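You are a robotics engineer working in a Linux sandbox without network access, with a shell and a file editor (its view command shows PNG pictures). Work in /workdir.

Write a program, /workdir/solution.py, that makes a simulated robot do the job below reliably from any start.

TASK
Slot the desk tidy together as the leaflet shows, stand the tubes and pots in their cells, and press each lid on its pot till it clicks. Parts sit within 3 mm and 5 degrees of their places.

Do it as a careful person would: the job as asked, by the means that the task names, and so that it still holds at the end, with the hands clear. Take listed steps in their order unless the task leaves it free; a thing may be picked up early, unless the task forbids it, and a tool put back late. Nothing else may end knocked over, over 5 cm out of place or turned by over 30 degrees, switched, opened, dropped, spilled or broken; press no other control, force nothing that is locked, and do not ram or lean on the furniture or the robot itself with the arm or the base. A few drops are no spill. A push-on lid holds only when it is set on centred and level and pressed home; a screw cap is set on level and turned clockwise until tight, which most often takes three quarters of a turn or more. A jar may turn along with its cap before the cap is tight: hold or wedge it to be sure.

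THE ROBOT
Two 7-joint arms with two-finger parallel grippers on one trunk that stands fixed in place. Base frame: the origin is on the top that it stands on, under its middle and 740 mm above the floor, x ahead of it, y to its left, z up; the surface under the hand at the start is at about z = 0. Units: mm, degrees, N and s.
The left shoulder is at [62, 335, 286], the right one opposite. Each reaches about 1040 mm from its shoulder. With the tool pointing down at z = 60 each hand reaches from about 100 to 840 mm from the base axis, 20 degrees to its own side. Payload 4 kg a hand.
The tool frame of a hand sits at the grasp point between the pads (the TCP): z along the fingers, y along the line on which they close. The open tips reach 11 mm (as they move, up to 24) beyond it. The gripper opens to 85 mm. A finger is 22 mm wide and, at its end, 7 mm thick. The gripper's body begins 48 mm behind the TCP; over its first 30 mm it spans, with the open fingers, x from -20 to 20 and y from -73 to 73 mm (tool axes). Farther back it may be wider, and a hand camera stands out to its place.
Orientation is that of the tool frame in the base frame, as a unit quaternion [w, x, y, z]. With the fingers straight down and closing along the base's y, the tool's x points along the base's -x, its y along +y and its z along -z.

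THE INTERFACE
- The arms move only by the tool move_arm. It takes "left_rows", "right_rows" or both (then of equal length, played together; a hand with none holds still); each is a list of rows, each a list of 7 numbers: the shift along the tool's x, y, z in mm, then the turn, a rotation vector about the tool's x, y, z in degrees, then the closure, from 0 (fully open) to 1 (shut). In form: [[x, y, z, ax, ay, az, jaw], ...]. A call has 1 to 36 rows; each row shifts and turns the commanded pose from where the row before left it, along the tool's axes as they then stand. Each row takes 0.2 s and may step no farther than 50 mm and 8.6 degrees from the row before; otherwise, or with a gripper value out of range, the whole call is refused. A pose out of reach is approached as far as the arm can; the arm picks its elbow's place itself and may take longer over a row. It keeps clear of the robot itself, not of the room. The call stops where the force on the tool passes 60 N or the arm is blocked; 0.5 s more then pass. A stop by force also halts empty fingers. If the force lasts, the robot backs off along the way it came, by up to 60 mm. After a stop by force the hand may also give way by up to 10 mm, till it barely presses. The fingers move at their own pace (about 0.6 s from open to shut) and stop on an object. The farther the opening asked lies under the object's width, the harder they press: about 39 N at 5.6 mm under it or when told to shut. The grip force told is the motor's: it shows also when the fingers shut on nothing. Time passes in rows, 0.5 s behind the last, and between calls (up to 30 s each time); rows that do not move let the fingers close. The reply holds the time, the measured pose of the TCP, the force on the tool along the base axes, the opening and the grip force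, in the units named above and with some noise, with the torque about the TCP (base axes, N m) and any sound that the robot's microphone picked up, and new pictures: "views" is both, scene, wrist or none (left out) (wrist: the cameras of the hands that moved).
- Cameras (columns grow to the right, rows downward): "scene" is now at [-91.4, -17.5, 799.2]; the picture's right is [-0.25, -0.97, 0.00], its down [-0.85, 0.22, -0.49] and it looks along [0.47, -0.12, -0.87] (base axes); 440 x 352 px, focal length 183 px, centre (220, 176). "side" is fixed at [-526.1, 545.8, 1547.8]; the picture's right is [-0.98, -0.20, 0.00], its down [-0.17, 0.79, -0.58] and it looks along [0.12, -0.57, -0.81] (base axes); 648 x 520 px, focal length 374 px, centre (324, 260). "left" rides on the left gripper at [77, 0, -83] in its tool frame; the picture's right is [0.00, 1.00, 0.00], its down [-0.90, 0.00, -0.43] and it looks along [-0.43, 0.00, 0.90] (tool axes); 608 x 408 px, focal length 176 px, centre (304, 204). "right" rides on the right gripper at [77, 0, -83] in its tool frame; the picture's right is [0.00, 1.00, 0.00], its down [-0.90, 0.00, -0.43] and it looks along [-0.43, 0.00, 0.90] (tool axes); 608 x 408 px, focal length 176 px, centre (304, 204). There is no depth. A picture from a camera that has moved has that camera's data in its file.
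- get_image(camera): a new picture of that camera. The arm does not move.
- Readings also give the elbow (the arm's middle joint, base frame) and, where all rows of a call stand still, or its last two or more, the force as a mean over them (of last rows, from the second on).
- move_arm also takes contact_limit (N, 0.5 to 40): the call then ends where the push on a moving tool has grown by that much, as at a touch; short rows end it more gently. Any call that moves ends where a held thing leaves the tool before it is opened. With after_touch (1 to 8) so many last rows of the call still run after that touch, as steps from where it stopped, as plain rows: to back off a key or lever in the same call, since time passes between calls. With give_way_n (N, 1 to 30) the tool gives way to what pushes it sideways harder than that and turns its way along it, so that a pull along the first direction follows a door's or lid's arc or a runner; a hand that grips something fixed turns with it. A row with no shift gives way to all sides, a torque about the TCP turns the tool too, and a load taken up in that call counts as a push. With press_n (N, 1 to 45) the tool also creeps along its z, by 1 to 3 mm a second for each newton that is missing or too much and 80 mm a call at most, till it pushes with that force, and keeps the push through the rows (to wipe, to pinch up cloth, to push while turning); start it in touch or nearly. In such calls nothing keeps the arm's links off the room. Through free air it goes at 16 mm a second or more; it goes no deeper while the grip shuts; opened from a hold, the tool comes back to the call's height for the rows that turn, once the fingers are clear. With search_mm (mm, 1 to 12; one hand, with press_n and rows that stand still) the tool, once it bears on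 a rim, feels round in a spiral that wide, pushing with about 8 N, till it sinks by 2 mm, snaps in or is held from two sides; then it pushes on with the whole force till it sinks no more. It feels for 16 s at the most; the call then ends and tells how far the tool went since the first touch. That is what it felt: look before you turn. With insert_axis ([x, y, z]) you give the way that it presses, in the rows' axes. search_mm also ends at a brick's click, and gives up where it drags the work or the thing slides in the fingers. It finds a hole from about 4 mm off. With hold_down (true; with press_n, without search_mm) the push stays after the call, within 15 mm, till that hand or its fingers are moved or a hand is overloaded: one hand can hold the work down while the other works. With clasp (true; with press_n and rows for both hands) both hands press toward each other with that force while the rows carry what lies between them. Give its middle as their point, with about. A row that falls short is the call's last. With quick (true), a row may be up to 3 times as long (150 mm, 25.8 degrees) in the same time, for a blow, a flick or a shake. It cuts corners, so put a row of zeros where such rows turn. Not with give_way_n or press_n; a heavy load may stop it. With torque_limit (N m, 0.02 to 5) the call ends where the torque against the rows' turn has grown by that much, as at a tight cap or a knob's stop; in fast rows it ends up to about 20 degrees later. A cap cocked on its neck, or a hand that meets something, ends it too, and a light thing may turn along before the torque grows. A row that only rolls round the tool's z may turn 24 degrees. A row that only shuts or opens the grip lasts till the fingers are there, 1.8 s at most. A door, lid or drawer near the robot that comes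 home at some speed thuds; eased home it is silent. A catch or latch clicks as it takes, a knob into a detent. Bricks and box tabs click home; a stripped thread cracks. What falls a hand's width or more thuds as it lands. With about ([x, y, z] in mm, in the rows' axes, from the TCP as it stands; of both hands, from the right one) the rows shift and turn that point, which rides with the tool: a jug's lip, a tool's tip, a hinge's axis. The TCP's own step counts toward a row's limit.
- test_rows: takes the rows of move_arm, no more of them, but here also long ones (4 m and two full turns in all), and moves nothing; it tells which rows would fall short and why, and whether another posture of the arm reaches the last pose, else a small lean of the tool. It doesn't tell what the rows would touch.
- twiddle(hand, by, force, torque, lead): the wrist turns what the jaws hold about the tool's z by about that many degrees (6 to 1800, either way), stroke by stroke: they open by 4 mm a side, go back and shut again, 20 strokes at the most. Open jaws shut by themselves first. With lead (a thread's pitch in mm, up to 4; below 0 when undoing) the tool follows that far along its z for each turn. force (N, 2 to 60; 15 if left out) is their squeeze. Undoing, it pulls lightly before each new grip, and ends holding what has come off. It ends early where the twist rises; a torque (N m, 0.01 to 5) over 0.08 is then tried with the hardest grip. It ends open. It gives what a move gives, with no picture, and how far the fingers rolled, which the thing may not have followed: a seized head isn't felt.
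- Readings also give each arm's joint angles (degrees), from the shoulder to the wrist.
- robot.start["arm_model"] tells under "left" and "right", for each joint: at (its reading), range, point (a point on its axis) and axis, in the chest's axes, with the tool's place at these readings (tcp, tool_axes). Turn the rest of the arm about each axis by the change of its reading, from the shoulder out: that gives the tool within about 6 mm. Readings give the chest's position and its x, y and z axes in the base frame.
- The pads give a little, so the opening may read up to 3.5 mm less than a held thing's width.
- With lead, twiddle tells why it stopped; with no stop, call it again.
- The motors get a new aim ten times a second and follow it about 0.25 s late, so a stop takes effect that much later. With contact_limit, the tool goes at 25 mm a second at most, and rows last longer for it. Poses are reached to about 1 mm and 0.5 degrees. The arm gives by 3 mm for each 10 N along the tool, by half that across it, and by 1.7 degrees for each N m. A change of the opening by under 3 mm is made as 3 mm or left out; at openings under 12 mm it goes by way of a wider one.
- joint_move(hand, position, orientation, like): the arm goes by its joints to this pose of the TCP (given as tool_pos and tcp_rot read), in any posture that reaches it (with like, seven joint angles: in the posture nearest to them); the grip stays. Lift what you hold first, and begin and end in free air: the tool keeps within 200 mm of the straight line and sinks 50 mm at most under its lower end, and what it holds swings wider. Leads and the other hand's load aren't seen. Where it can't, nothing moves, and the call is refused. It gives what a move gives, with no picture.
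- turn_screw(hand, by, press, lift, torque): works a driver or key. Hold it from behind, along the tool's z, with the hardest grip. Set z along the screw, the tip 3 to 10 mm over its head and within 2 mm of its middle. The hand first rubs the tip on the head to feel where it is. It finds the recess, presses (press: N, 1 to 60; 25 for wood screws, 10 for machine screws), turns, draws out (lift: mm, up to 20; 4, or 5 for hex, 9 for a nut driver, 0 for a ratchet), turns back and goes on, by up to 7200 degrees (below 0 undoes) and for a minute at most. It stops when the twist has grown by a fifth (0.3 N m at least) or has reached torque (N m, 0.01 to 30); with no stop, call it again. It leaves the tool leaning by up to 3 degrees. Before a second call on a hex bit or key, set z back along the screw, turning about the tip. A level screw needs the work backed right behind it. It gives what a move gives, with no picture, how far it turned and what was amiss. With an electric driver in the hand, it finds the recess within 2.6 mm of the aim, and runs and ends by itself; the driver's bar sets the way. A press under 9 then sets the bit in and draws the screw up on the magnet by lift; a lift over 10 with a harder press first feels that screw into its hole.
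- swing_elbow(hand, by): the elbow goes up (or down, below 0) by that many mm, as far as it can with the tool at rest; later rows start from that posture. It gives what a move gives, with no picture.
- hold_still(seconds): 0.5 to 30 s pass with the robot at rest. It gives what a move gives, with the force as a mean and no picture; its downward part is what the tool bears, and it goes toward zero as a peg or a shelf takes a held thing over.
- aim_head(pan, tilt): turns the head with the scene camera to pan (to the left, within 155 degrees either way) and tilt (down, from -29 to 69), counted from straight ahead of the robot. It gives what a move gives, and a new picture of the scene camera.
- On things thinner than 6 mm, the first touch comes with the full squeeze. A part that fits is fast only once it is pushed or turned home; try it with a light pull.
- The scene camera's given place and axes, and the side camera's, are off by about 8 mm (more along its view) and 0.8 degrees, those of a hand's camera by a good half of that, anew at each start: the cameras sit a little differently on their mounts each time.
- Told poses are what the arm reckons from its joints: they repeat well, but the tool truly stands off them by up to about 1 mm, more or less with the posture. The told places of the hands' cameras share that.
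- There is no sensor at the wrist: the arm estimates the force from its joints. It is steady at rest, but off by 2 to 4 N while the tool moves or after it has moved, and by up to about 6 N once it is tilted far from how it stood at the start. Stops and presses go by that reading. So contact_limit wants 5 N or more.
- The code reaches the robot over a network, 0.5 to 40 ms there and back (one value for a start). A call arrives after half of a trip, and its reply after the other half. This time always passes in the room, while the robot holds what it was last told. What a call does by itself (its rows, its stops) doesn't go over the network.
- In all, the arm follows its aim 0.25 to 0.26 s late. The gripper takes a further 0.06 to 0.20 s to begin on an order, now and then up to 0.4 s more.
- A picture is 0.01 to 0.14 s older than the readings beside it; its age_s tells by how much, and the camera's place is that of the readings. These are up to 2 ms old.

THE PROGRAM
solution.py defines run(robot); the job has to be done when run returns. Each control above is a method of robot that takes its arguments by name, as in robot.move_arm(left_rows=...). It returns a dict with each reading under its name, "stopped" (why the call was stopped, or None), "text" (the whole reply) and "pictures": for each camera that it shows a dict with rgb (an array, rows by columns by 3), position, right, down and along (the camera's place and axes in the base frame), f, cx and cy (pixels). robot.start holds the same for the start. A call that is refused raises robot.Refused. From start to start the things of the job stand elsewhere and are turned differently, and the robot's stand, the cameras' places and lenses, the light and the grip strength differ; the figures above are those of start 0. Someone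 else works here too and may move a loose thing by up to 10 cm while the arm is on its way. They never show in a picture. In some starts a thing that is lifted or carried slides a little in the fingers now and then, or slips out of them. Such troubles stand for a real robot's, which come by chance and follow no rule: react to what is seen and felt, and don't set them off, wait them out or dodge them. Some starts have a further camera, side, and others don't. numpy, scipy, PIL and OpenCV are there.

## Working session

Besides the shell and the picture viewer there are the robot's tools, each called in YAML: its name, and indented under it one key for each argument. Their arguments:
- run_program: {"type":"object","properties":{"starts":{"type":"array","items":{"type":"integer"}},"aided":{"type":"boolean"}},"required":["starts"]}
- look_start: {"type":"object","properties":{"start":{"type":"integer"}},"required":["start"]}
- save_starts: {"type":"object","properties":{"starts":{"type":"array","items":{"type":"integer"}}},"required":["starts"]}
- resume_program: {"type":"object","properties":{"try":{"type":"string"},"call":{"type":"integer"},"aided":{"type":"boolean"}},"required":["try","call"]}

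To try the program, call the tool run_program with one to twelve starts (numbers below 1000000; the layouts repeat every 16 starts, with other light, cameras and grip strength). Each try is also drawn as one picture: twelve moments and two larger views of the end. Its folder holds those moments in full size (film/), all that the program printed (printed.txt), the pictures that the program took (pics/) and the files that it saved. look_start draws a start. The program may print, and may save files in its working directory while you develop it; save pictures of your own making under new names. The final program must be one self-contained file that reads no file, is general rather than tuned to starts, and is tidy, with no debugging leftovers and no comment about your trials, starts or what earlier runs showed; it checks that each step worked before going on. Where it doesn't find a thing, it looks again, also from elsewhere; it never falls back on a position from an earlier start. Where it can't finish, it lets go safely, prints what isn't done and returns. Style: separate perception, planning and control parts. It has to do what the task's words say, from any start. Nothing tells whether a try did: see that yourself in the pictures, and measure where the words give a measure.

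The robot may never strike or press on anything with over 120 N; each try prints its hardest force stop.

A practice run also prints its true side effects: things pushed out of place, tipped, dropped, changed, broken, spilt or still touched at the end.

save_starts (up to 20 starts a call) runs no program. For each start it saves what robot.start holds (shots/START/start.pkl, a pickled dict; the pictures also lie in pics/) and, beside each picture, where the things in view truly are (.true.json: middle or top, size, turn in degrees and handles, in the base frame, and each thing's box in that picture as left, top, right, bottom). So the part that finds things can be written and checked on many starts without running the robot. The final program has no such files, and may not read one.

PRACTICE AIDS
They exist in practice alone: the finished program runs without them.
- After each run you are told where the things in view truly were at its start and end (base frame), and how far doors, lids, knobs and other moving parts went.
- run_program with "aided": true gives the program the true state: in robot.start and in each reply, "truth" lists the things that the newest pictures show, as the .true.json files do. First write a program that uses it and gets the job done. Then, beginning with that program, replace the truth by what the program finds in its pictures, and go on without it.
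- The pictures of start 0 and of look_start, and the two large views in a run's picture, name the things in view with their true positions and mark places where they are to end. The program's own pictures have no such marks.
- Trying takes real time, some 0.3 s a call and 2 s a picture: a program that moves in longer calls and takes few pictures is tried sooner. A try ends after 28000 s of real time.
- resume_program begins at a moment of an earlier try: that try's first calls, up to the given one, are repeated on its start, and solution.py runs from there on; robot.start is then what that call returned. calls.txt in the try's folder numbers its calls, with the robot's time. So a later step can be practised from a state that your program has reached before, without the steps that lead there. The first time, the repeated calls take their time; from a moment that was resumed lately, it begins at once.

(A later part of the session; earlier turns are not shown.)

View /workdir/pics/m.png

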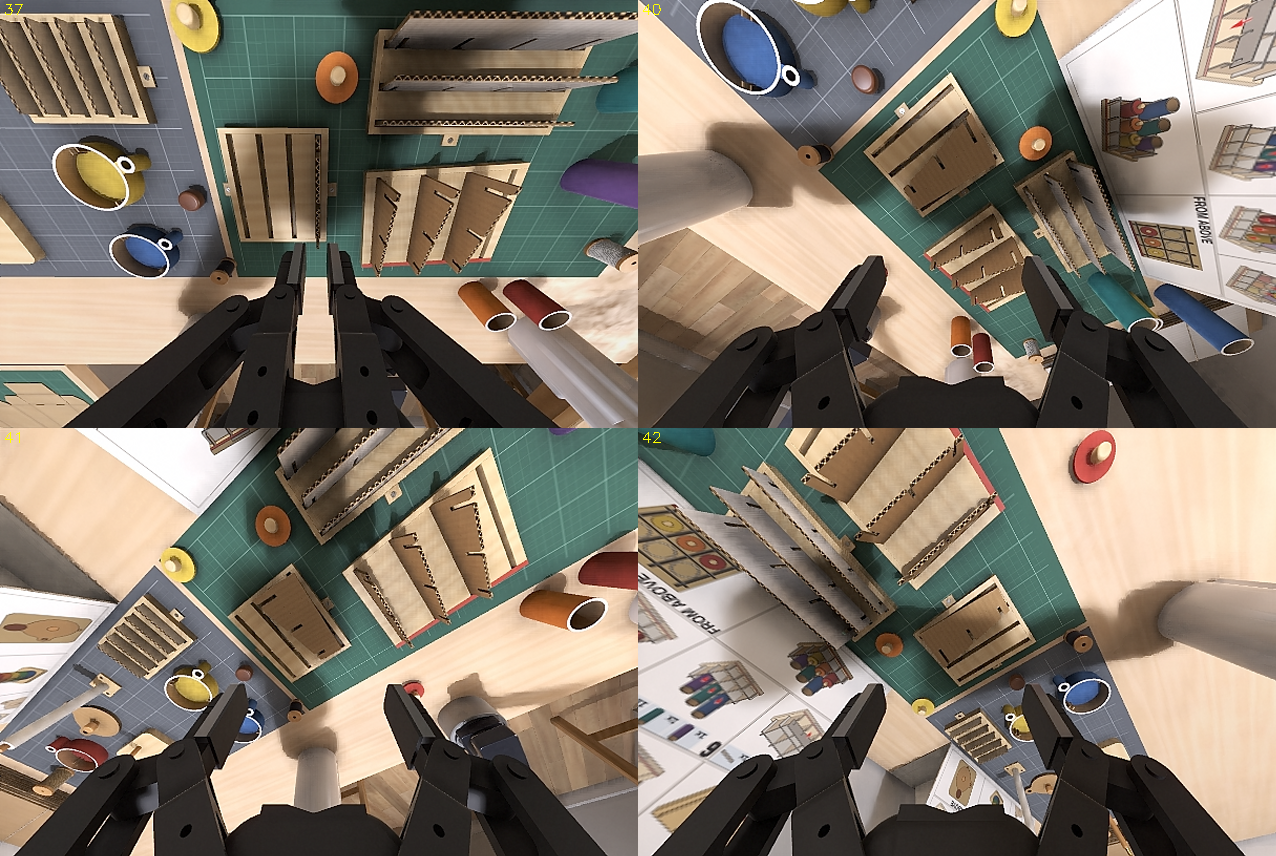

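```bash
cd /workdir/dev && python3 - <<'E'
from ed import *
sub('10','''    half_length: float
    slope: float
''','''    half_length: float
    slope: float
    zigzag: float
''')
sub('10','''    """Its x is across the board, its y along it and uphill; `height` is that of its middle."""''','''    """Its x is across the board, its y along it and uphill; `height` is that of its middle.

    The corrugation that shows in its top edge runs along x = `zigzag`."""''')
sub('10','56.0, 68.0, 0.25)','56.0, 68.0, 0.25, -0.7)')
sub('10','height, 96.0, 0.0)','height, 96.0, 0.0, 0.6)')
sub('20','np.c_[0 * middles, middles,','np.c_[np.full_like(middles, panel.zigzag), middles,')
sub('28','np.array([-1.3, 0.0, 1.3]), along','panel.zigzag + np.array([-1.3, 0.0, 1.3]), along')
sub('26','''    return Sighting(sureness, fit.pose)''','''    return Sighting(sureness * (0.7 if isinstance(part, Lid) else 1.0), fit.pose)''')
sub('50','SURE = 0.22','SURE = 0.28')
sub('50','''    def sight(self, part, views):''','''    def sight(self, part, views, sure=SURE):''')
sub('50','''        if sighting.sureness <= SURE:
            sighting = find_round(views[-1:], part, around(scene.loose[part].pos, 130.0), scene)
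        note('confirm', part, sighting)
        return sighting.pose if sighting.sureness > SURE else None''','''        if sighting.sureness <= sure:
            sighting = find_round(views[-1:], part, around(scene.loose[part].pos, 130.0), scene)
        note('confirm', part, sighting)
        return sighting.pose if sighting.sureness > sure else None''')
sub('50','''else []) + [arm.look()])''','''else []) + [arm.look()], SURE / 2)''')
E
cat > drops.py <<'E'


def run(robot):
    job=Job(robot); job.survey(); sc=job.scene
    seed=int(abs(robot.start['left_tool_pos'][0])*10+abs(robot.start['right_tool_pos'][1])*70); rng=np.random.default_rng(seed)
    k=int(rng.integers(4))
    def drop(part):
        plan=job.take(part); a=job.arm
        a.move(a.aim.shifted(15.0*UP),5.0)
        h=TALLEST+15+job.hold.grasp.pos[2]
        R=route(a,job.tool_for(spun(part.home,plan.spin_to)).at_height(h),h)
        n=int(rng.choice([0,1,1,2,2,3,len(R)//2+1,len(R)-1]))
        rows=a._rows(R[:n+2])
        for r in rows[n:]: r[6]=1-(part.width+8)/85
        a.asked=part.width+8
        a.reply=robot.move_arm(**{a.side+'_rows':rows[:36]}); a.aim=a.pose
        look(part,n)
    def look(part,n):
        a=job.arm; place=a.pose.pos*[1,1,0]; job.hold=None
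        log('EVENT drop',part.name,n,a.pose.pos)
        job.overview(place,300.)
        T=[t for t in _S['truth'] if t['name']==_NAME[part]]
        T.sort(key=lambda t:(-min(t['tilt'],8),np.linalg.norm(np.array(t['centre'])-place)))
        log('EVENT lies',T[:1])
        if T: job.overview(np.array(T[0]['centre'])*[1,1,0],220.)
        with open('scenes.pkl','ab') as fh:
            _pk.dump(dict(part=part.name,n=_S['n'],place=place,base=(sc.base.pos,sc.base.rot),racks=[(p.pos,p.rot) for p in sc.racks.values()],
              loose={p.name:(q.pos,q.rot) for p,q in sc.loose.items()},fitted=[p.name for p in sc.fitted],truth=T[:1]),fh)
    todo=[(p,0) for p in SLOPING[:k]]+[(SLOPING[k],1),(SLOTTED[0],1),((TUBES+POTS)[rng.integers(6)],1),(LIDS[rng.integers(2)],1)]
    for part,d in todo:
        try: drop(part) if d else job.install(part)
        except Dropped: look(part,'natural')
        except Stuck as e:
            log('EVENT stuck',e); job.hold=None; job.arm.grip(60.); job.arm.move(job.arm.aim.at_height(200))
E
cd ..; dev/build.sh dev/rec.py dev/drops.py
```

```text
1682 solution.py
```

run_program:
  starts: [44,45,46,47,48,49,50,51]
  aided: true

```text
start 44: the program ran to its end; ended at 237 s after 134 calls; force stops 0; side effects: none; picture: runs/015_start44/film.png
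truly, at the start (base frame, mm): grooved base middle [313.0, -84.0, 8.0], turned -89.0 degrees; sloping panel middle [355.0, 163.0, 43.0], turned -90.0 degrees; sloping panel middle [355.0, 129.0, 43.0], turned -90.0 degrees; sloping panel middle [355.0, 95.0, 43.0], turned -90.0 degrees; sloping panel middle [355.0, 61.0, 43.0], turned -90.0 degrees; low slotted panel middle [436.0, -100.0, 23.0], turned -90.0 degrees; medium slotted panel middle [470.0, -100.0, 30.0], turned -90.0 degrees; tall slotted panel middle [504.0, -100.0, 37.0], turned -90.0 degrees; blue pen tube middle [525.0, -405.0, 56.0], turned -66.0 degrees; teal pen tube middle [425.0, -320.0, 50.0], turned -115.0 degrees; purple pen tube middle [375.0, -231.0, 44.0], turned 68.0 degrees; red little pot middle [154.0, -196.0, 31.0], turned 124.0 degrees; orange little pot middle [243.0, -246.0, 31.0], turned 39.0 degrees; yellow little pot middle [180.0, -395.0, 31.0], turned -66.0 degrees; red pot lid middle [107.0, -86.0, 13.0], turned -58.0 degrees; orange pot lid middle [611.0, 173.0, 13.0], turned 156.0 degrees
truly, at the end (base frame, mm): grooved base middle [313.0, -84.0, 8.0], turned -89.0 degrees; sloping panel middle [354.0, 163.0, 43.0], turned -90.0 degrees; sloping panel middle [355.0, 129.0, 43.0], turned -90.0 degrees; sloping panel middle [355.0, 95.0, 43.0], turned -90.0 degrees; sloping panel middle [355.0, 61.0, 43.0], turned -90.0 degrees; low slotted panel middle [436.0, -100.0, 23.0], turned -90.0 degrees; medium slotted panel middle [470.0, -100.0, 30.0], turned -90.0 degrees; tall slotted panel middle [504.0, -100.0, 37.0], turned -90.0 degrees; blue pen tube middle [525.0, -405.0, 56.0], turned -66.0 degrees; teal pen tube middle [425.0, -320.0, 50.0], turned -115.0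 degrees; purple pen tube middle [375.0, -231.0, 44.0], turned 68.0 degrees; red little pot middle [154.0, -196.0, 31.0], turned 124.0 degrees; orange little pot middle [243.0, -246.0, 31.0], turned 39.0 degrees; yellow little pot middle [179.0, -396.0, 31.0], turned -60.0 degrees; red pot lid middle [108.0, -79.0, 13.0], turned -52.0 degrees; orange pot lid middle [611.0, 173.0, 13.0], turned 156.0 degrees

start 45: the program ran to its end; ended at 252 s after 152 calls; force stops 0; side effects: none; picture: runs/015_start45/film.png
truly, at the start (base frame, mm): grooved base middle [283.0, 14.0, 8.0], turned -90.0 degrees; sloping panel middle [355.0, 263.0, 43.0], turned -90.0 degrees; sloping panel middle [355.0, 229.0, 43.0], turned -90.0 degrees; sloping panel middle [355.0, 195.0, 43.0], turned -90.0 degrees; sloping panel middle [355.0, 161.0, 43.0], turned -90.0 degrees; low slotted panel middle [436.0, 0.0, 23.0], turned -90.0 degrees; medium slotted panel middle [470.0, 0.0, 30.0], turned -90.0 degrees; tall slotted panel middle [504.0, 0.0, 37.0], turned -90.0 degrees; blue pen tube middle [470.0, -197.0, 56.0], turned -111.0 degrees; teal pen tube middle [244.0, -133.0, 50.0], turned -137.0 degrees; purple pen tube middle [375.0, -231.0, 44.0], turned 90.0 degrees; red little pot middle [527.0, -282.0, 31.0], turned 36.0 degrees; orange little pot middle [147.0, 87.0, 31.0], turned 47.0 degrees; yellow little pot middle [107.0, -113.0, 31.0], turned -146.0 degrees; red pot lid middle [166.0, 176.0, 13.0], turned -65.0 degrees; orange pot lid middle [490.0, 222.0, 13.0], turned 177.0 degrees
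truly, at the end (base frame, mm): grooved base middle [283.0, 14.0, 8.0], turned -90.0 degrees; sloping panel middle [280.0, 54.0, 17.0], turned 89.0 degrees; sloping panel middle [355.0, 229.0, 43.0], turned -90.0 degrees; sloping panel middle [355.0, 195.0, 43.0], turned -90.0 degrees; sloping panel middle [355.0, 161.0, 43.0], turned -90.0 degrees; low slotted panel middle [436.0, 0.0, 23.0], turned -90.0 degrees; medium slotted panel middle [470.0, 0.0, 30.0], turned -90.0 degrees; tall slotted panel middle [508.0, 1.0, 42.0], turned -90.0 degrees; blue pen tube middle [401.0, -156.0, 22.0], turned -120.0 degrees; teal pen tube middle [244.0, -133.0, 50.0], turned -137.0 degrees; purple pen tube middle [375.0, -231.0, 44.0], turned 90.0 degrees; red little pot middle [527.0, -282.0, 31.0], turned 36.0 degrees; orange little pot middle [147.0, 87.0, 31.0], turned 47.0 degrees; yellow little pot middle [107.0, -113.0, 31.0], turned -146.0 degrees; red pot lid middle [166.0, 176.0, 13.0], turned -65.0 degrees; orange pot lid middle [488.0, 223.0, 13.0], turned 175.0 degrees

start 46: the program ran to its end; ended at 259 s after 153 calls; force stops 0; side effects: none; picture: runs/015_start46/film.png
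truly, at the start (base frame, mm): grooved base middle [309.0, -80.0, 8.0], turned -87.0 degrees; sloping panel middle [355.0, 163.0, 43.0], turned -90.0 degrees; sloping panel middle [355.0, 129.0, 43.0], turned -90.0 degrees; sloping panel middle [355.0, 95.0, 43.0], turned -90.0 degrees; sloping panel middle [355.0, 61.0, 43.0], turned -90.0 degrees; low slotted panel middle [436.0, -100.0, 23.0], turned -90.0 degrees; medium slotted panel middle [470.0, -100.0, 30.0], turned -90.0 degrees; tall slotted panel middle [504.0, -100.0, 37.0], turned -90.0 degrees; blue pen tube middle [305.0, -238.0, 56.0], turned -35.0 degrees; teal pen tube middle [450.0, -419.0, 50.0], turned -161.0 degrees; purple pen tube middle [449.0, -302.0, 44.0], turned -118.0 degrees; red little pot middle [259.0, -322.0, 31.0], turned -110.0 degrees; orange little pot middle [146.0, -148.0, 31.0], turned 96.0 degrees; yellow little pot middle [358.0, -367.0, 31.0], turned 124.0 degrees; red pot lid middle [167.0, 74.0, 13.0], turned 160.0 degrees; orange pot lid middle [483.0, 56.0, 13.0], turned 19.0 degrees
truly, at the end (base frame, mm): grooved base middle [309.0, -80.0, 8.0], turned -87.0 degrees; sloping panel middle [312.0, -18.0, 17.0], turned -97.0 degrees; sloping panel middle [355.0, 129.0, 43.0], turned -90.0 degrees; sloping panel middle [355.0, 95.0, 43.0], turned -90.0 degrees; sloping panel middle [355.0, 61.0, 43.0], turned -90.0 degrees; low slotted panel middle [436.0, -100.0, 23.0], turned -90.0 degrees; medium slotted panel middle [470.0, -100.0, 30.0], turned -90.0 degrees; tall slotted panel middle [506.0, -100.0, 37.0], turned -90.0 degrees; blue pen tube middle [305.0, -240.0, 56.0], turned -33.0 degrees; teal pen tube middle [450.0, -419.0, 50.0], turned -161.0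 degrees; purple pen tube middle [449.0, -302.0, 44.0], turned -118.0 degrees; red little pot middle [266.0, -204.0, 39.0], turned -108.0 degrees; orange little pot middle [146.0, -148.0, 31.0], turned 96.0 degrees; yellow little pot middle [358.0, -367.0, 31.0], turned 124.0 degrees; red pot lid middle [166.0, 75.0, 13.0], turned 160.0 degrees; orange pot lid middle [483.0, 56.0, 13.0], turned 19.0 degrees

start 47: the program ran to its end; ended at 265 s after 156 calls; force stops 0; side effects: none; picture: runs/015_start47/film.png
truly, at the start (base frame, mm): grooved base middle [299.0, -38.0, 8.0], turned -88.0 degrees; sloping panel middle [355.0, 213.0, 43.0], turned -90.0 degrees; sloping panel middle [355.0, 179.0, 43.0], turned -90.0 degrees; sloping panel middle [355.0, 145.0, 43.0], turned -90.0 degrees; sloping panel middle [355.0, 111.0, 43.0], turned -90.0 degrees; low slotted panel middle [436.0, -50.0, 23.0], turned -90.0 degrees; medium slotted panel middle [470.0, -50.0, 30.0], turned -90.0 degrees; tall slotted panel middle [504.0, -50.0, 37.0], turned -90.0 degrees; blue pen tube middle [433.0, -235.0, 56.0], turned -96.0 degrees; teal pen tube middle [439.0, -364.0, 50.0], turned -179.0 degrees; purple pen tube middle [163.0, -24.0, 44.0], turned -173.0 degrees; red little pot middle [236.0, -233.0, 31.0], turned -99.0 degrees; orange little pot middle [308.0, -199.0, 31.0], turned -32.0 degrees; yellow little pot middle [574.0, -318.0, 31.0], turned -42.0 degrees; red pot lid middle [146.0, 187.0, 13.0], turned 56.0 degrees; orange pot lid middle [481.0, 92.0, 13.0], turned -6.0 degrees
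truly, at the end (base frame, mm): grooved base middle [299.0, -38.0, 8.0], turned -88.0 degrees; sloping panel middle [333.0, 148.0, 49.0], turned -84.0 degrees; sloping panel middle [355.0, 179.0, 43.0], turned -90.0 degrees; sloping panel middle [355.0, 140.0, 42.0], turned -90.0 degrees; sloping panel middle [355.0, 111.0, 43.0], turned -90.0 degrees; low slotted panel middle [436.0, -50.0, 23.0], turned -90.0 degrees; medium slotted panel middle [467.0, -50.0, 30.0], turned -90.0 degrees; tall slotted panel middle [485.0, -51.0, 36.0], turned -90.0 degrees; blue pen tube middle [433.0, -235.0, 56.0], turned -96.0 degrees; teal pen tube middle [439.0, -364.0, 50.0], turned -179.0 degrees; purple pen tube middle [163.0, -22.0, 44.0], turned -175.0 degrees; red little pot middle [236.0, -233.0, 31.0], turned -99.0 degrees; orange little pot middle [308.0, -199.0, 31.0], turned -32.0 degrees; yellow little pot middle [574.0, -318.0, 31.0], turned -42.0 degrees; red pot lid middle [149.0, 195.0, 13.0], turned 63.0 degrees; orange pot lid middle [481.0, 92.0, 13.0], turned -6.0 degrees

start 48: the program ran to its end; ended at 305 s after 195 calls; force stops 0; side effects: none; picture: runs/015_start48/film.png
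truly, at the start (base frame, mm): grooved base middle [230.0, -117.0, 8.0], turned -6.0 degrees; sloping panel middle [355.0, 163.0, 43.0], turned -90.0 degrees; sloping panel middle [355.0, 129.0, 43.0], turned -90.0 degrees; sloping panel middle [355.0, 95.0, 43.0], turned -90.0 degrees; sloping panel middle [355.0, 61.0, 43.0], turned -90.0 degrees; low slotted panel middle [436.0, -100.0, 23.0], turned -90.0 degrees; medium slotted panel middle [470.0, -100.0, 30.0], turned -90.0 degrees; tall slotted panel middle [504.0, -100.0, 37.0], turned -90.0 degrees; blue pen tube middle [424.0, -285.0, 56.0], turned 99.0 degrees; teal pen tube middle [391.0, -382.0, 50.0], turned 6.0 degrees; purple pen tube middle [110.0, -248.0, 44.0], turned -104.0 degrees; red little pot middle [177.0, -351.0, 31.0], turned -178.0 degrees; orange little pot middle [299.0, -243.0, 31.0], turned -86.0 degrees; yellow little pot middle [489.0, -409.0, 31.0], turned 30.0 degrees; red pot lid middle [193.0, 123.0, 13.0], turned -98.0 degrees; orange pot lid middle [482.0, 180.0, 13.0], turned 17.0 degrees
truly, at the end (base frame, mm): grooved base middle [230.0, -119.0, 8.0], turned -5.0 degrees; sloping panel middle [147.0, -110.0, 44.0], turned -5.0 degrees; sloping panel middle [198.0, -116.0, 44.0], turned -5.0 degrees; sloping panel middle [230.0, -112.0, 33.0], turned -9.0 degrees; sloping panel middle [355.0, 65.0, 42.0], turned -90.0 degrees; low slotted panel middle [436.0, -100.0, 23.0], turned -90.0 degrees; medium slotted panel middle [470.0, -100.0, 30.0], turned -90.0 degrees; tall slotted panel middle [504.0, -102.0, 37.0], turned -90.0 degrees; blue pen tube middle [424.0, -285.0, 56.0], turned 99.0 degrees; teal pen tube middle [391.0, -382.0, 50.0], turned 6.0 degrees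; purple pen tube middle [110.0, -248.0, 44.0], turned -104.0 degrees; red little pot middle [177.0, -351.0, 31.0], turned -178.0 degrees; orange little pot middle [299.0, -243.0, 31.0], turned -86.0 degrees; yellow little pot middle [489.0, -409.0, 31.0], turned 30.0 degrees; red pot lid middle [193.0, 123.0, 13.0], turned -98.0 degrees; orange pot lid middle [365.0, 33.0, 21.0], turned 4.0 degrees

start 49: the program ran to its end; ended at 332 s after 206 calls; force stops 0; side effects: none; picture: runs/015_start49/film.png
truly, at the start (base frame, mm): grooved base middle [311.0, -45.0, 8.0], turned -86.0 degrees; sloping panel middle [355.0, 213.0, 43.0], turned -90.0 degrees; sloping panel middle [355.0, 179.0, 43.0], turned -90.0 degrees; sloping panel middle [355.0, 145.0, 43.0], turned -90.0 degrees; sloping panel middle [355.0, 111.0, 43.0], turned -90.0 degrees; low slotted panel middle [436.0, -50.0, 23.0], turned -90.0 degrees; medium slotted panel middle [470.0, -50.0, 30.0], turned -90.0 degrees; tall slotted panel middle [504.0, -50.0, 37.0], turned -90.0 degrees; blue pen tube middle [344.0, -364.0, 56.0], turned -23.0 degrees; teal pen tube middle [159.0, -227.0, 50.0], turned -55.0 degrees; purple pen tube middle [463.0, -228.0, 44.0], turned -122.0 degrees; red little pot middle [250.0, -208.0, 31.0], turned -99.0 degrees; orange little pot middle [178.0, 7.0, 31.0], turned -134.0 degrees; yellow little pot middle [592.0, -321.0, 31.0], turned -123.0 degrees; red pot lid middle [135.0, -91.0, 13.0], turned 119.0 degrees; orange pot lid middle [576.0, 233.0, 13.0], turned 123.0 degrees
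truly, at the end (base frame, mm): grooved base middle [315.0, -44.0, 8.0], turned -87.0 degrees; sloping panel middle [311.0, 40.0, 44.0], turned -87.0 degrees; sloping panel middle [314.0, -16.0, 44.0], turned -87.0 degrees; sloping panel middle [321.0, -115.0, 17.0], turned 95.0 degrees; sloping panel middle [355.0, 111.0, 43.0], turned -90.0 degrees; low slotted panel middle [436.0, -50.0, 23.0], turned -90.0 degrees; medium slotted panel middle [470.0, -50.0, 30.0], turned -90.0 degrees; tall slotted panel middle [504.0, -49.0, 37.0], turned -90.0 degrees; blue pen tube middle [344.0, -364.0, 56.0], turned -23.0 degrees; teal pen tube middle [159.0, -227.0, 50.0], turned -55.0 degrees; purple pen tube middle [463.0, -228.0, 44.0], turned -122.0 degrees; red little pot middle [250.0, -208.0, 31.0], turned -99.0 degrees; orange little pot middle [178.0, 7.0, 31.0], turned -134.0 degrees; yellow little pot middle [455.0, -223.0, 119.0], turned -105.0 degrees; red pot lid middle [135.0, -91.0, 13.0], turned 119.0 degrees; orange pot lid middle [574.0, 234.0, 13.0], turned 121.0 degrees

start 50: the program ran to its end; ended at 369 s after 226 calls; force stops 0; side effects: none; picture: runs/015_start50/film.png
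truly, at the start (base frame, mm): grooved base middle [276.0, -60.0, 8.0], turned 6.0 degrees; sloping panel middle [355.0, 263.0, 43.0], turned -90.0 degrees; sloping panel middle [355.0, 229.0, 43.0], turned -90.0 degrees; sloping panel middle [355.0, 195.0, 43.0], turned -90.0 degrees; sloping panel middle [355.0, 161.0, 43.0], turned -90.0 degrees; low slotted panel middle [436.0, 0.0, 23.0], turned -90.0 degrees; medium slotted panel middle [470.0, 0.0, 30.0], turned -90.0 degrees; tall slotted panel middle [504.0, 0.0, 37.0], turned -90.0 degrees; blue pen tube middle [491.0, -310.0, 56.0], turned -43.0 degrees; teal pen tube middle [460.0, -198.0, 50.0], turned -17.0 degrees; purple pen tube middle [365.0, -253.0, 44.0], turned 57.0 degrees; red little pot middle [122.0, -17.0, 31.0], turned 92.0 degrees; orange little pot middle [361.0, -326.0, 31.0], turned 89.0 degrees; yellow little pot middle [247.0, -200.0, 31.0], turned -170.0 degrees; red pot lid middle [86.0, 116.0, 13.0], turned 68.0 degrees; orange pot lid middle [495.0, 259.0, 13.0], turned 102.0 degrees
truly, at the end (base frame, mm): grooved base middle [272.0, -56.0, 8.0], turned 5.0 degrees; sloping panel middle [190.0, -64.0, 44.0], turned 6.0 degrees; sloping panel middle [243.0, -59.0, 44.0], turned 5.0 degrees; sloping panel middle [354.0, 195.0, 43.0], turned -90.0 degrees; sloping panel middle [355.0, 161.0, 43.0], turned -90.0 degrees; low slotted panel middle [436.0, 0.0, 23.0], turned -90.0 degrees; medium slotted panel middle [470.0, 0.0, 30.0], turned -90.0 degrees; tall slotted panel middle [272.0, 3.0, 73.0], turned 10.0 degrees; blue pen tube middle [491.0, -310.0, 56.0], turned -43.0 degrees; teal pen tube middle [460.0, -198.0, 50.0], turned -17.0 degrees; purple pen tube middle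 [365.0, -253.0, 44.0], turned 60.0 degrees; red little pot middle [122.0, -17.0, 31.0], turned 92.0 degrees; orange little pot middle [361.0, -326.0, 31.0], turned 89.0 degrees; yellow little pot middle [247.0, -200.0, 31.0], turned -170.0 degrees; red pot lid middle [86.0, 116.0, 13.0], turned 68.0 degrees; orange pot lid middle [392.0, 93.0, 13.0], turned 77.0 degrees

start 51: the program ran to its end; ended at 260 s after 148 calls; force stops 0; side effects: none; picture: runs/015_start51/film.png
truly, at the start (base frame, mm): grooved base middle [228.0, -47.0, 8.0], turned 180.0 degrees; sloping panel middle [355.0, 263.0, 43.0], turned -90.0 degrees; sloping panel middle [355.0, 229.0, 43.0], turned -90.0 degrees; sloping panel middle [355.0, 195.0, 43.0], turned -90.0 degrees; sloping panel middle [355.0, 161.0, 43.0], turned -90.0 degrees; low slotted panel middle [436.0, 0.0, 23.0], turned -90.0 degrees; medium slotted panel middle [470.0, 0.0, 30.0], turned -90.0 degrees; tall slotted panel middle [504.0, 0.0, 37.0], turned -90.0 degrees; blue pen tube middle [437.0, -289.0, 56.0], turned 34.0 degrees; teal pen tube middle [333.0, -283.0, 50.0], turned 27.0 degrees; purple pen tube middle [567.0, -289.0, 44.0], turned 119.0 degrees; red little pot middle [197.0, -230.0, 31.0], turned 51.0 degrees; orange little pot middle [405.0, -182.0, 31.0], turned 105.0 degrees; yellow little pot middle [314.0, -198.0, 31.0], turned -47.0 degrees; red pot lid middle [370.0, 84.0, 13.0], turned -100.0 degrees; orange pot lid middle [261.0, 91.0, 13.0], turned 109.0 degrees
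truly, at the end (base frame, mm): grooved base middle [228.0, -47.0, 8.0], turned 180.0 degrees; sloping panel middle [354.0, 263.0, 43.0], turned -90.0 degrees; sloping panel middle [355.0, 229.0, 43.0], turned -90.0 degrees; sloping panel middle [355.0, 195.0, 43.0], turned -90.0 degrees; sloping panel middle [355.0, 161.0, 43.0], turned -90.0 degrees; low slotted panel middle [436.0, 0.0, 23.0], turned -90.0 degrees; medium slotted panel middle [470.0, 0.0, 30.0], turned -90.0 degrees; tall slotted panel middle [504.0, -2.0, 37.0], turned -90.0 degrees; blue pen tube middle [437.0, -289.0, 56.0], turned 34.0 degrees; teal pen tube middle [294.0, -334.0, 38.0], turned 110.0 degrees; purple pen tube middle [567.0, -289.0, 44.0], turned 119.0 degrees; red little pot middle [197.0, -230.0, 31.0], turned 51.0 degrees; orange little pot middle [405.0, -182.0, 31.0], turned 105.0 degrees; yellow little pot middle [314.0, -198.0, 31.0], turned -47.0 degrees; red pot lid middle [295.0, -10.0, 28.0], turned -125.0 degrees; orange pot lid middle [261.0, 91.0, 13.0], turned 109.0 degrees
```

```bash
cd /workdir; for s in 44 45 46 47 48 49 50 51; do echo "== $s"; dev/lg.sh 015_start$s | grep -E "EVENT|SLIP|left the|retry|missed" | sed -E "s/'size'.*'yaw'/yaw/; s/\{'name': '[a-z ]*', 'centre'://; s/\.0//g; s/'//g; s/EVENT //" | cut -c1-130 | paste -sd' ' | sed -E 's/ [0-9]+ v[0-9]+ drop/\n drop/g; s/[0-9]+ v[0-9]+ lies//g'; done
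```

```text
== 44
112 v18 drop sloping panel 1 1 [355.5 163.1 201.8]  [ [354, 163, 43], yaw: -90, tilt: 0, foot_top_z: [6, 79]}]
 drop tall slotted panel 0 [503.7 -99 168.1]  [ [504, -100, 37], yaw: -90, tilt: 0, foot_top_z: [6, 68]}]
 drop yellow pot 3 [195.1 -358 206.5]  [ [180, -395, 31], yaw: -66, tilt: 0, foot_top_z: [0, 62]}]
 drop red pot lid 2 [107.3 -86.5 180.6]  [ [108, -79, 13], yaw: -52, tilt: 0, foot_top_z: [0, 26]}]
== 45
109 v18 drop sloping panel 1 8 [281.8 99.5 202.3]  [ [280, 54, 17], yaw: 89, tilt: 90, foot_top_z: [15, 19]}]
 drop tall slotted panel 2 [502.7 -0.3 207.7]  [ [508, 1, 42], yaw: -90, tilt: 8, foot_top_z: [6, 78]}]
 drop blue tube 1 [470.4 -197.2 256.6]  [ [401, -156, 22], yaw: -120, tilt: 90, foot_top_z: [-4, 47]}]
 drop orange pot lid 1 [489.2 221.2 180.7]  [ [488, 223, 13], yaw: 175, tilt: 0, foot_top_z: [0, 26]}]
== 46
115 v18 drop sloping panel 1 8 [305.2 3.7 201.6]  [ [312, -18, 17], yaw: 137, tilt: 90, foot_top_z: [15, 19]}]
 drop tall slotted panel 2 [503.3 -99.2 208.2]  [ [506, -100, 37], yaw: -90, tilt: 4, foot_top_z: [6, 68]}]
 drop red pot 7 [271.8 -135.7 207]  [ [266, -204, 39], yaw: -108, tilt: 32, foot_top_z: [-2, 79]}]
 drop red pot lid 1 [167.4 73.5 180.5]  [ [166, 75, 13], yaw: 160, tilt: 0, foot_top_z: [0, 26]}]
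== 47
117 v18 drop sloping panel 1 5 [319.1 112.4 202.6]  [ [355, 140, 42], yaw: -90, tilt: 8, foot_top_z: [6, 79]}]
 drop tall slotted panel 2 [503.3 -49.6 208.6]  [ [485, -51, 36], yaw: -90, tilt: 42, foot_top_z: [12, 61]}]
 drop purple tube 2 [163.6 -23.9 231.7]  [ [163, -22, 44], yaw: -175, tilt: 0, foot_top_z: [0, 88]}]
 drop red pot lid 3 [165.9 157.2 180.6]  [ [149, 195, 13], yaw: 63, tilt: 0, foot_top_z: [0, 26]}]
== 48
179 v32 drop sloping panel 3 14 [257.5 -121.3 201.9]  [ [230, -112, 33], yaw: -9, tilt: 62, foot_top_z: [12, 53]}]
 drop tall slotted panel 2 [502.8 -100.8 208.2]  [ [504, -102, 37], yaw: -90, tilt: 0, foot_top_z: [6, 68]}]
 drop purple tube 2 [110 -248.6 133.4] 264 v50 stuck the left arm didnt get through (fell short)
 drop orange pot lid 8 [343 1 180.2]  [ [365, 33, 21], yaw: 4, tilt: 37, foot_top_z: [-4, 45]}]
== 49
185 v32 drop sloping panel 3 9 [314.9 -72 201.4]  [ [321, -115, 17], yaw: 95, tilt: 90, foot_top_z: [15, 19]}]
 drop tall slotted panel 1 [502 -50.8 208.8]  [ [504, -49, 37], yaw: -90, tilt: 0, foot_top_z: [6, 68]}]
 drop yellow pot 8 [410.7 -190.1 206.3]  [ [455, -223, 119], yaw: -105, tilt: 0, foot_top_z: [88, 150]}]
 drop orange pot lid 0 [574.9 232.3 137.4]  [ [574, 234, 13], yaw: 121, tilt: 0, foot_top_z: [0, 26]}]
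== 50
137 v20 retry [190.8 -68.6 79.4] F[1.9 -1.6 2.6] op4 TOUCH 140 v21 track s0.98 n365 fl0 moved [0.1 -0.1] berr[1.5 -0.4] 0.2 SLIP[0 0.1 0 0.5 0 0] held err[0.5 0.9 0.1] tilt4 143 v22 track s0.52 n161 fl0 moved [-0.5 -0.5] berr[2 0.1] 0.2 SLIP[0 0.1 0 0.5 0 0] held err[0.3 1 0.4] tilt4 152 v23 seated [0.4 2.5 -1.1] 0.4 [190.8 -66.6 67] F[0.9 -4 6.4] op4 SLIP[0 0.4 0.5 0.8 0 -0] held err[0.2 -0.1 0.1] tilt0 194 v30 seated [0.5 3.2 2.6] 1.7 [245.3 -60.4 71.2] F[0.7 -1.1 3.1] op4 SLIP[0 0 0.3 1.5 0 -0] held err[-0.3 0.2 -0.7] tilt2 194 v30 retry [245.3 -60.4 71.2] F[0.7 -1.1 3.1] op4  198 v31 track s0.70 n204 fl1 moved [-1.3 2.2] berr[1.6 0.4] 0 SLIP[0 -0.1 0.3 1 0 -0] held err[0.9 0.5 0.3] tilt4 200 v32 track s0.71 n168 fl0 moved [-0.5 0.3] berr[2 -0] -0.5 SLIP[0 0.4 0 2.3 0 -0] held err[0.9 -0.2 0.5] tilt4 207 v33 seated [0.4 1.2 -1.3] 0.3 [243.5 -58 67.3] F[1.3 -4.9 5.9] op4 SLIP[0 0 0.3 1.8 0 0] held err[0.4 0.5 0.2] tilt0
 drop sloping panel 3 1 [353.3 194.7 202.3]  [ [354, 195, 43], yaw: -90, tilt: 0, foot_top_z: [6, 79]}]
 drop tall slotted panel 15 [264.9 -2.1 207.7]  [ [272, 3, 73], yaw: 10, tilt: 19, foot_top_z: [13, 133]}]
 drop purple tube 1 [364.9 -252.2 232.6]  [ [365, -253, 44], yaw: 60, tilt: 0, foot_top_z: [0, 88]}]
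 drop orange pot lid 8 [374.1 71.3 180.8]  [ [392, 93, 13], yaw: 77, tilt: 0, foot_top_z: [0, 26]}]
== 51
115 v18 drop sloping panel 1 1 [353.6 263.4 201.9]  [ [354, 263, 43], yaw: -90, tilt: 0, foot_top_z: [6, 79]}]
 drop tall slotted panel 2 [503.7 1.2 208.4]  [ [504, -2, 37], yaw: -90, tilt: 0, foot_top_z: [6, 68]}]
 drop teal tube 3 [314.6 -246.9 244.7]  [ [294, -334, 38], yaw: 110, tilt: 69, foot_top_z: [-4, 80]}]
 drop red pot lid 7 [284.3 -19.1 180.3]  [ [295, -10, 28], yaw: -125, tilt: 0, foot_top_z: [15, 41]}]
```

```bash
cd /workdir; wc -l dev/src/*.py dev/*.py dev/*.sh; cat dev/build.sh; cat dev/src/00_head.py dev/src/05_robot.py dev/src/10_kit.py
```

```text
   139 dev/src/00_head.py
    29 dev/src/05_robot.py
   123 dev/src/10_kit.py
   239 dev/src/20_view.py
    53 dev/src/22_search.py
    87 dev/src/25_base.py
   102 dev/src/26_parts.py
    78 dev/src/28_held.py
   217 dev/src/35_plan.py
   148 dev/src/40_arm.py
   362 dev/src/50_job.py
    61 dev/cal0.py
    34 dev/drops.py
    53 dev/dv.py
    16 dev/e1.py
    25 dev/e2.py
    36 dev/e3.py
    25 dev/e4.py
    35 dev/e5.py
    16 dev/e6.py
    30 dev/e7.py
    11 dev/e8.py
    91 dev/e9.py
     9 dev/ed.py
    17 dev/mont.py
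    71 dev/rec.py
    24 dev/t.py
     3 dev/t2.py
     7 dev/t3.py
    24 dev/tplan.py
    28 dev/vt.py
    38 dev/xlib.py
     2 dev/build.sh
     1 dev/lg.sh
     1 dev/pr.sh
     4 dev/sm.sh
  2239 total
#!/bin/bash
cd /workdir; cat dev/src/*.py "$@" > solution.py; python3 -c "import ast;ast.parse(open('solution.py').read())" && wc -l solution.py
"""Assembles the desk tidy: panels into the base, tubes and pots into their cells, lids on the pots.

Units are mm, degrees and N.  A hand's heading is the compass direction in which its camera looks
when the fingers point down.  The base's own axes are u (across the grooves) and v (along them,
away from the red edge).
"""
import contextlib
import itertools
import math
from dataclasses import dataclass, field, replace
from functools import lru_cache

import cv2
import numpy as np
from scipy.ndimage import gaussian_filter1d
from scipy.optimize import least_squares
from scipy.spatial import ConvexHull
from scipy.spatial.transform import Rotation

# ======================================================================================
# Geometry
# ======================================================================================

DOWN = np.diag([-1.0, 1.0, -1.0])
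UP = np.array([0.0, 0.0, 1.0])


def wrap(angle):
    return (angle + 180.0) % 360.0 - 180.0


def turn(vector):
    return Rotation.from_rotvec(vector, degrees=True).as_matrix()


def turn_vector(matrix):
    return Rotation.from_matrix(matrix).as_rotvec(degrees=True)


def about_z(angle):
    c, s = math.cos(math.radians(angle)), math.sin(math.radians(angle))
    return np.array([[c, -s, 0.0], [s, c, 0.0], [0.0, 0.0, 1.0]])


def bearing(vector):
    return math.degrees(math.atan2(vector[1], vector[0]))


def unit(vectors):
    return vectors / np.maximum(np.linalg.norm(vectors, axis=-1, keepdims=True), 1e-9)


@dataclass
class Pose:
    """A rigid frame: its origin and its axes (columns)."""
    pos: np.ndarray
    rot: np.ndarray

    def __post_init__(self):
        self.pos = np.array(self.pos, float)

    def __matmul__(self, other):
        return Pose(self.apply(other.pos), self.rot @ other.rot)

    def apply(self, points):
        return np.asarray(points, float) @ self.rot.T + self.pos

    def local(self, points):
        return (np.asarray(points, float) - self.pos) @ self.rot

    def inverse(self):
        return Pose(-self.pos @ self.rot, self.rot.T)

    def shifted(self, by):
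        return Pose(self.pos + by, self.rot)

    def at_height(self, z):
        return Pose([self.pos[0], self.pos[1], z], self.rot)

    def nudged(self, six):
        """The frame after a shift and a turn in its own axes."""
        return self @ Pose(six[:3], turn(six[3:]))

    @property
    def yaw(self):
        return bearing(self.rot[:, 0])

    @property
    def heading(self):
        return bearing(self.rot[:, 1]) - 90.0


def level(x, y, z, yaw=0.0):
    return Pose([x, y, z], about_z(yaw))


def spun(pose, angle):
    return pose @ level(0.0, 0.0, 0.0, angle)


def pointing_down(pos, heading, lean=0.0):
    """A tool pose with the fingers down, leaning toward the heading by so many degrees."""
    return Pose(pos, about_z(heading) @ turn([0.0, -lean, 0.0]) @ DOWN)


class Solid:
    """The convex hull of some points."""

    def __init__(self, points):
        planes = np.unique(ConvexHull(points).equations.round(4), axis=0)
        self.normals, self.offsets = planes[:, :3], planes[:, 3]

    def hides(self, eye, points, margin=0.0):
        """Which of the points the solid, grown by the margin, hides from the eye."""
        outside = self.normals @ eye + self.offsets - margin
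        closing = (eye - points) @ self.normals.T
        crossing = outside / np.where(np.abs(closing) < 1e-9, 1e-9, closing)
        enter = np.where(closing > -1e-9, crossing, 0.0).max(-1)
        return enter < np.minimum(np.where(closing > -1e-9, 1.0, crossing).min(-1), 1.0)


def circle(radius, z, count=24):
    angle = np.arange(count) * 2 * np.pi / count
    return np.stack([radius * np.cos(angle), radius * np.sin(angle), np.full(count, float(z))], -1)


def cylinder(radius, low, high, count=32):
    return np.r_[circle(radius, low, count), circle(radius, high, count)]


def block(half, top):
    return np.array(list(itertools.product((-half[0], half[0]), (-half[1], half[1]), (0.0, top))))


def apart(first, second):
    """How far two poses are apart as seen from above."""
    return float(np.linalg.norm(first.pos[:2] - second.pos[:2]))


# ======================================================================================
# The hand, in the tool's frame
# ======================================================================================

FULL_OPENING = 85.0
CAMERA_MOUNT = Pose([77.0, 0.0, -82.6], np.array([[0.0, 1.0, 0.0], [-0.9026, 0.0, -0.4305],
                                                  [-0.4305, 0.0, 0.9026]]).T)
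CAMERA_AND_WRIST = np.array([[[30, -25, -125], [97, 25, -72]], [[-48, -48, -360], [48, 48, -200]]], float)


def tip_reach(opening):
    """How far the finger tips stand beyond the TCP."""
    return float(np.interp(opening, [0, 20, 45, 55, 70, 85], [24.3, 24.2, 22.0, 20.2, 16.5, 11.0]))


@lru_cache(maxsize=64)
def gripper_boxes(opening):
    """The gripper as boxes, each given by two opposite corners."""
    tip, gap = tip_reach(opening), opening / 2
    boxes = [[[-20, -42, -100], [20, 42, -48]], [[-38, -38, -200], [38, 38, -90]], [[-56, -18, -125], [-30, 18, -77]]]
    spans = [(11, gap, gap + 7.5, tip - 7, tip), (11, gap, gap + 12.5, tip - 42, tip - 7),
             (14, gap, gap + 33, tip - 54, tip - 42)]
    inner, outer = np.linspace(gap, 5, 5), np.linspace(gap + 33, 63 + 0.12 * opening, 5)
    z = np.linspace(tip - 54, -90, 5)
    spans += [(19.5, inner[i], outer[i], z[i], z[i - 1]) for i in range(1, 5)]
    boxes += [[[-x, side * y0, z0], [x, side * y1, z1]] for x, y0, y1, z0, z1 in spans for side in (-1, 1)]
    return np.array(boxes, float)


# ======================================================================================
# The kit, as the leaflet shows it
# ======================================================================================

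PITCH = 56.0
BOARD = 4.0
FLUTE = 7.6
BASE_HALF = (100.0, 75.5)
BASE_TOP = 15.0
FRONT_STRIPE = 72.0
GROOVE_FLOOR = 7.0
GROOVE_HALF = (3.3, 68.5)
GROOVES = (-1.5 * PITCH, -0.5 * PITCH, 0.5 * PITCH, 1.5 * PITCH)
RACK_PITCH = 34.0
RACK_TOP = 14.0
RACK_FLOOR = 6.0
CUP_RADIUS = 22.0
CUP_BORE = 18.5
LID_DISC = 11.0
KNOB_RADIUS = 7.1
PLUG = 6.0
COLOURS = {"purple": (280.0, 48.0), "teal": (179.0, 22.0), "blue": (216.0, 17.0),
           "yellow": (52.0, 15.0), "orange": (25.0, 11.0), "red": (3.0, 12.0)}


@dataclass(eq=False)
class Part:
    """A part's frame lies in the middle of its underside; `home` is that frame in the base's."""
    name: str
    home: Pose
    height: float


@dataclass(eq=False)
class Panel(Part):
    """Its x is across the board, its y along it and uphill; `height` is that of its middle.

    The corrugation that shows in its top edge runs along x = `zigzag`."""
    half_length: float
    slope: float
    zigzag: float
    width = BOARD

    def top(self, y):
        return self.height + self.slope * y

    def corners(self):
        return np.array([[x, y, z] for x in (-BOARD / 2, BOARD / 2) for y in (-self.half_length, self.half_length)
                         for z in (0.0, self.top(y))])

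    def outline(self):
        return np.array([[x, y, self.top(y)] for x in (-BOARD / 2, BOARD / 2)
                         for y in np.linspace(-self.half_length, self.half_length, round(self.half_length / 2.5))])


@dataclass(eq=False)
class Cup(Part):
    """A tube or a pot; its colour is a hue and how far the light may shift that."""
    colour: tuple
    width = 2 * CUP_RADIUS

    def corners(self):
        return np.r_[circle(CUP_RADIUS, 0.0, 12), circle(CUP_RADIUS, self.height, 12)]

    def outline(self):
        return circle(CUP_RADIUS, self.height, 32)


@dataclass(eq=False)
class Lid(Part):
    colour: tuple
    pot: Cup
    width = 2 * KNOB_RADIUS

    def corners(self):
        return np.r_[circle(CUP_RADIUS, PLUG, 12), circle(CUP_RADIUS, LID_DISC, 12), circle(KNOB_RADIUS, self.height, 6)]

    def outline(self):
        return np.r_[circle(CUP_RADIUS, LID_DISC), circle(KNOB_RADIUS, self.height, 8)]


SLOPING = [Panel(f"sloping panel {number}", level(u, 0.0, GROOVE_FLOOR), 56.0, 68.0, 0.25, -0.7)
           for number, u in enumerate(GROOVES, 1)]
SLOTTED = [Panel(f"{name} slotted panel", level(0.0, row * PITCH, BASE_TOP, 90.0), height, 96.0, 0.0, 0.6)
           for name, row, height in (("tall", 1, 62.0), ("medium", 0, 48.0), ("low", -1, 34.0))]
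TUBES = [Cup(f"{name} tube", level(column * PITCH, PITCH / 2, BASE_TOP), height, COLOURS[name])
         for name, column, height in (("purple", 1, 88.0), ("teal", 0, 100.0), ("blue", -1, 112.0))]
POTS = [Cup(f"{name} pot", level(column * PITCH, -PITCH / 2, BASE_TOP), 62.0, COLOURS[name])
        for name, column in (("red", -1), ("orange", 0), ("yellow", 1))]
LIDS = [Lid(f"{pot.name} lid", pot.home.shifted((pot.height - PLUG) * UP), 26.0, pot.colour, pot) for pot in POTS]
PARTS = SLOPING + SLOTTED + TUBES + POTS + LIDS


@dataclass(eq=False)
class Rack:
    """A tray with a row of panels along its x."""
    name: str
    half: tuple
    panels: list

    def seat(self, panel):
        return level(RACK_PITCH * (self.panels.index(panel) - (len(self.panels) - 1) / 2), 0.0, RACK_FLOOR)


RACKS = [Rack("rack of sloping panels", (63.3, 76.6), SLOPING), Rack("rack of slotted panels", (46.0, 104.6), SLOTTED[::-1])]


@dataclass
class Scene:
    """What is known of the table: loose parts have a pose on it, fitted ones a pose in the base's frame."""
    base: Pose = None
    racks: dict = field(default_factory=dict)
    loose: dict = field(default_factory=dict)
    fitted: dict = field(default_factory=dict)

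    def poses(self, but=()):
        poses = {**self.loose, **{part: self.base @ pose for part, pose in self.fitted.items()}}
        return {part: pose for part, pose in poses.items() if part not in but}

    def solids(self, but=()):
        return [Solid(pose.apply(part.corners())) for part, pose in self.poses(but).items()]
```

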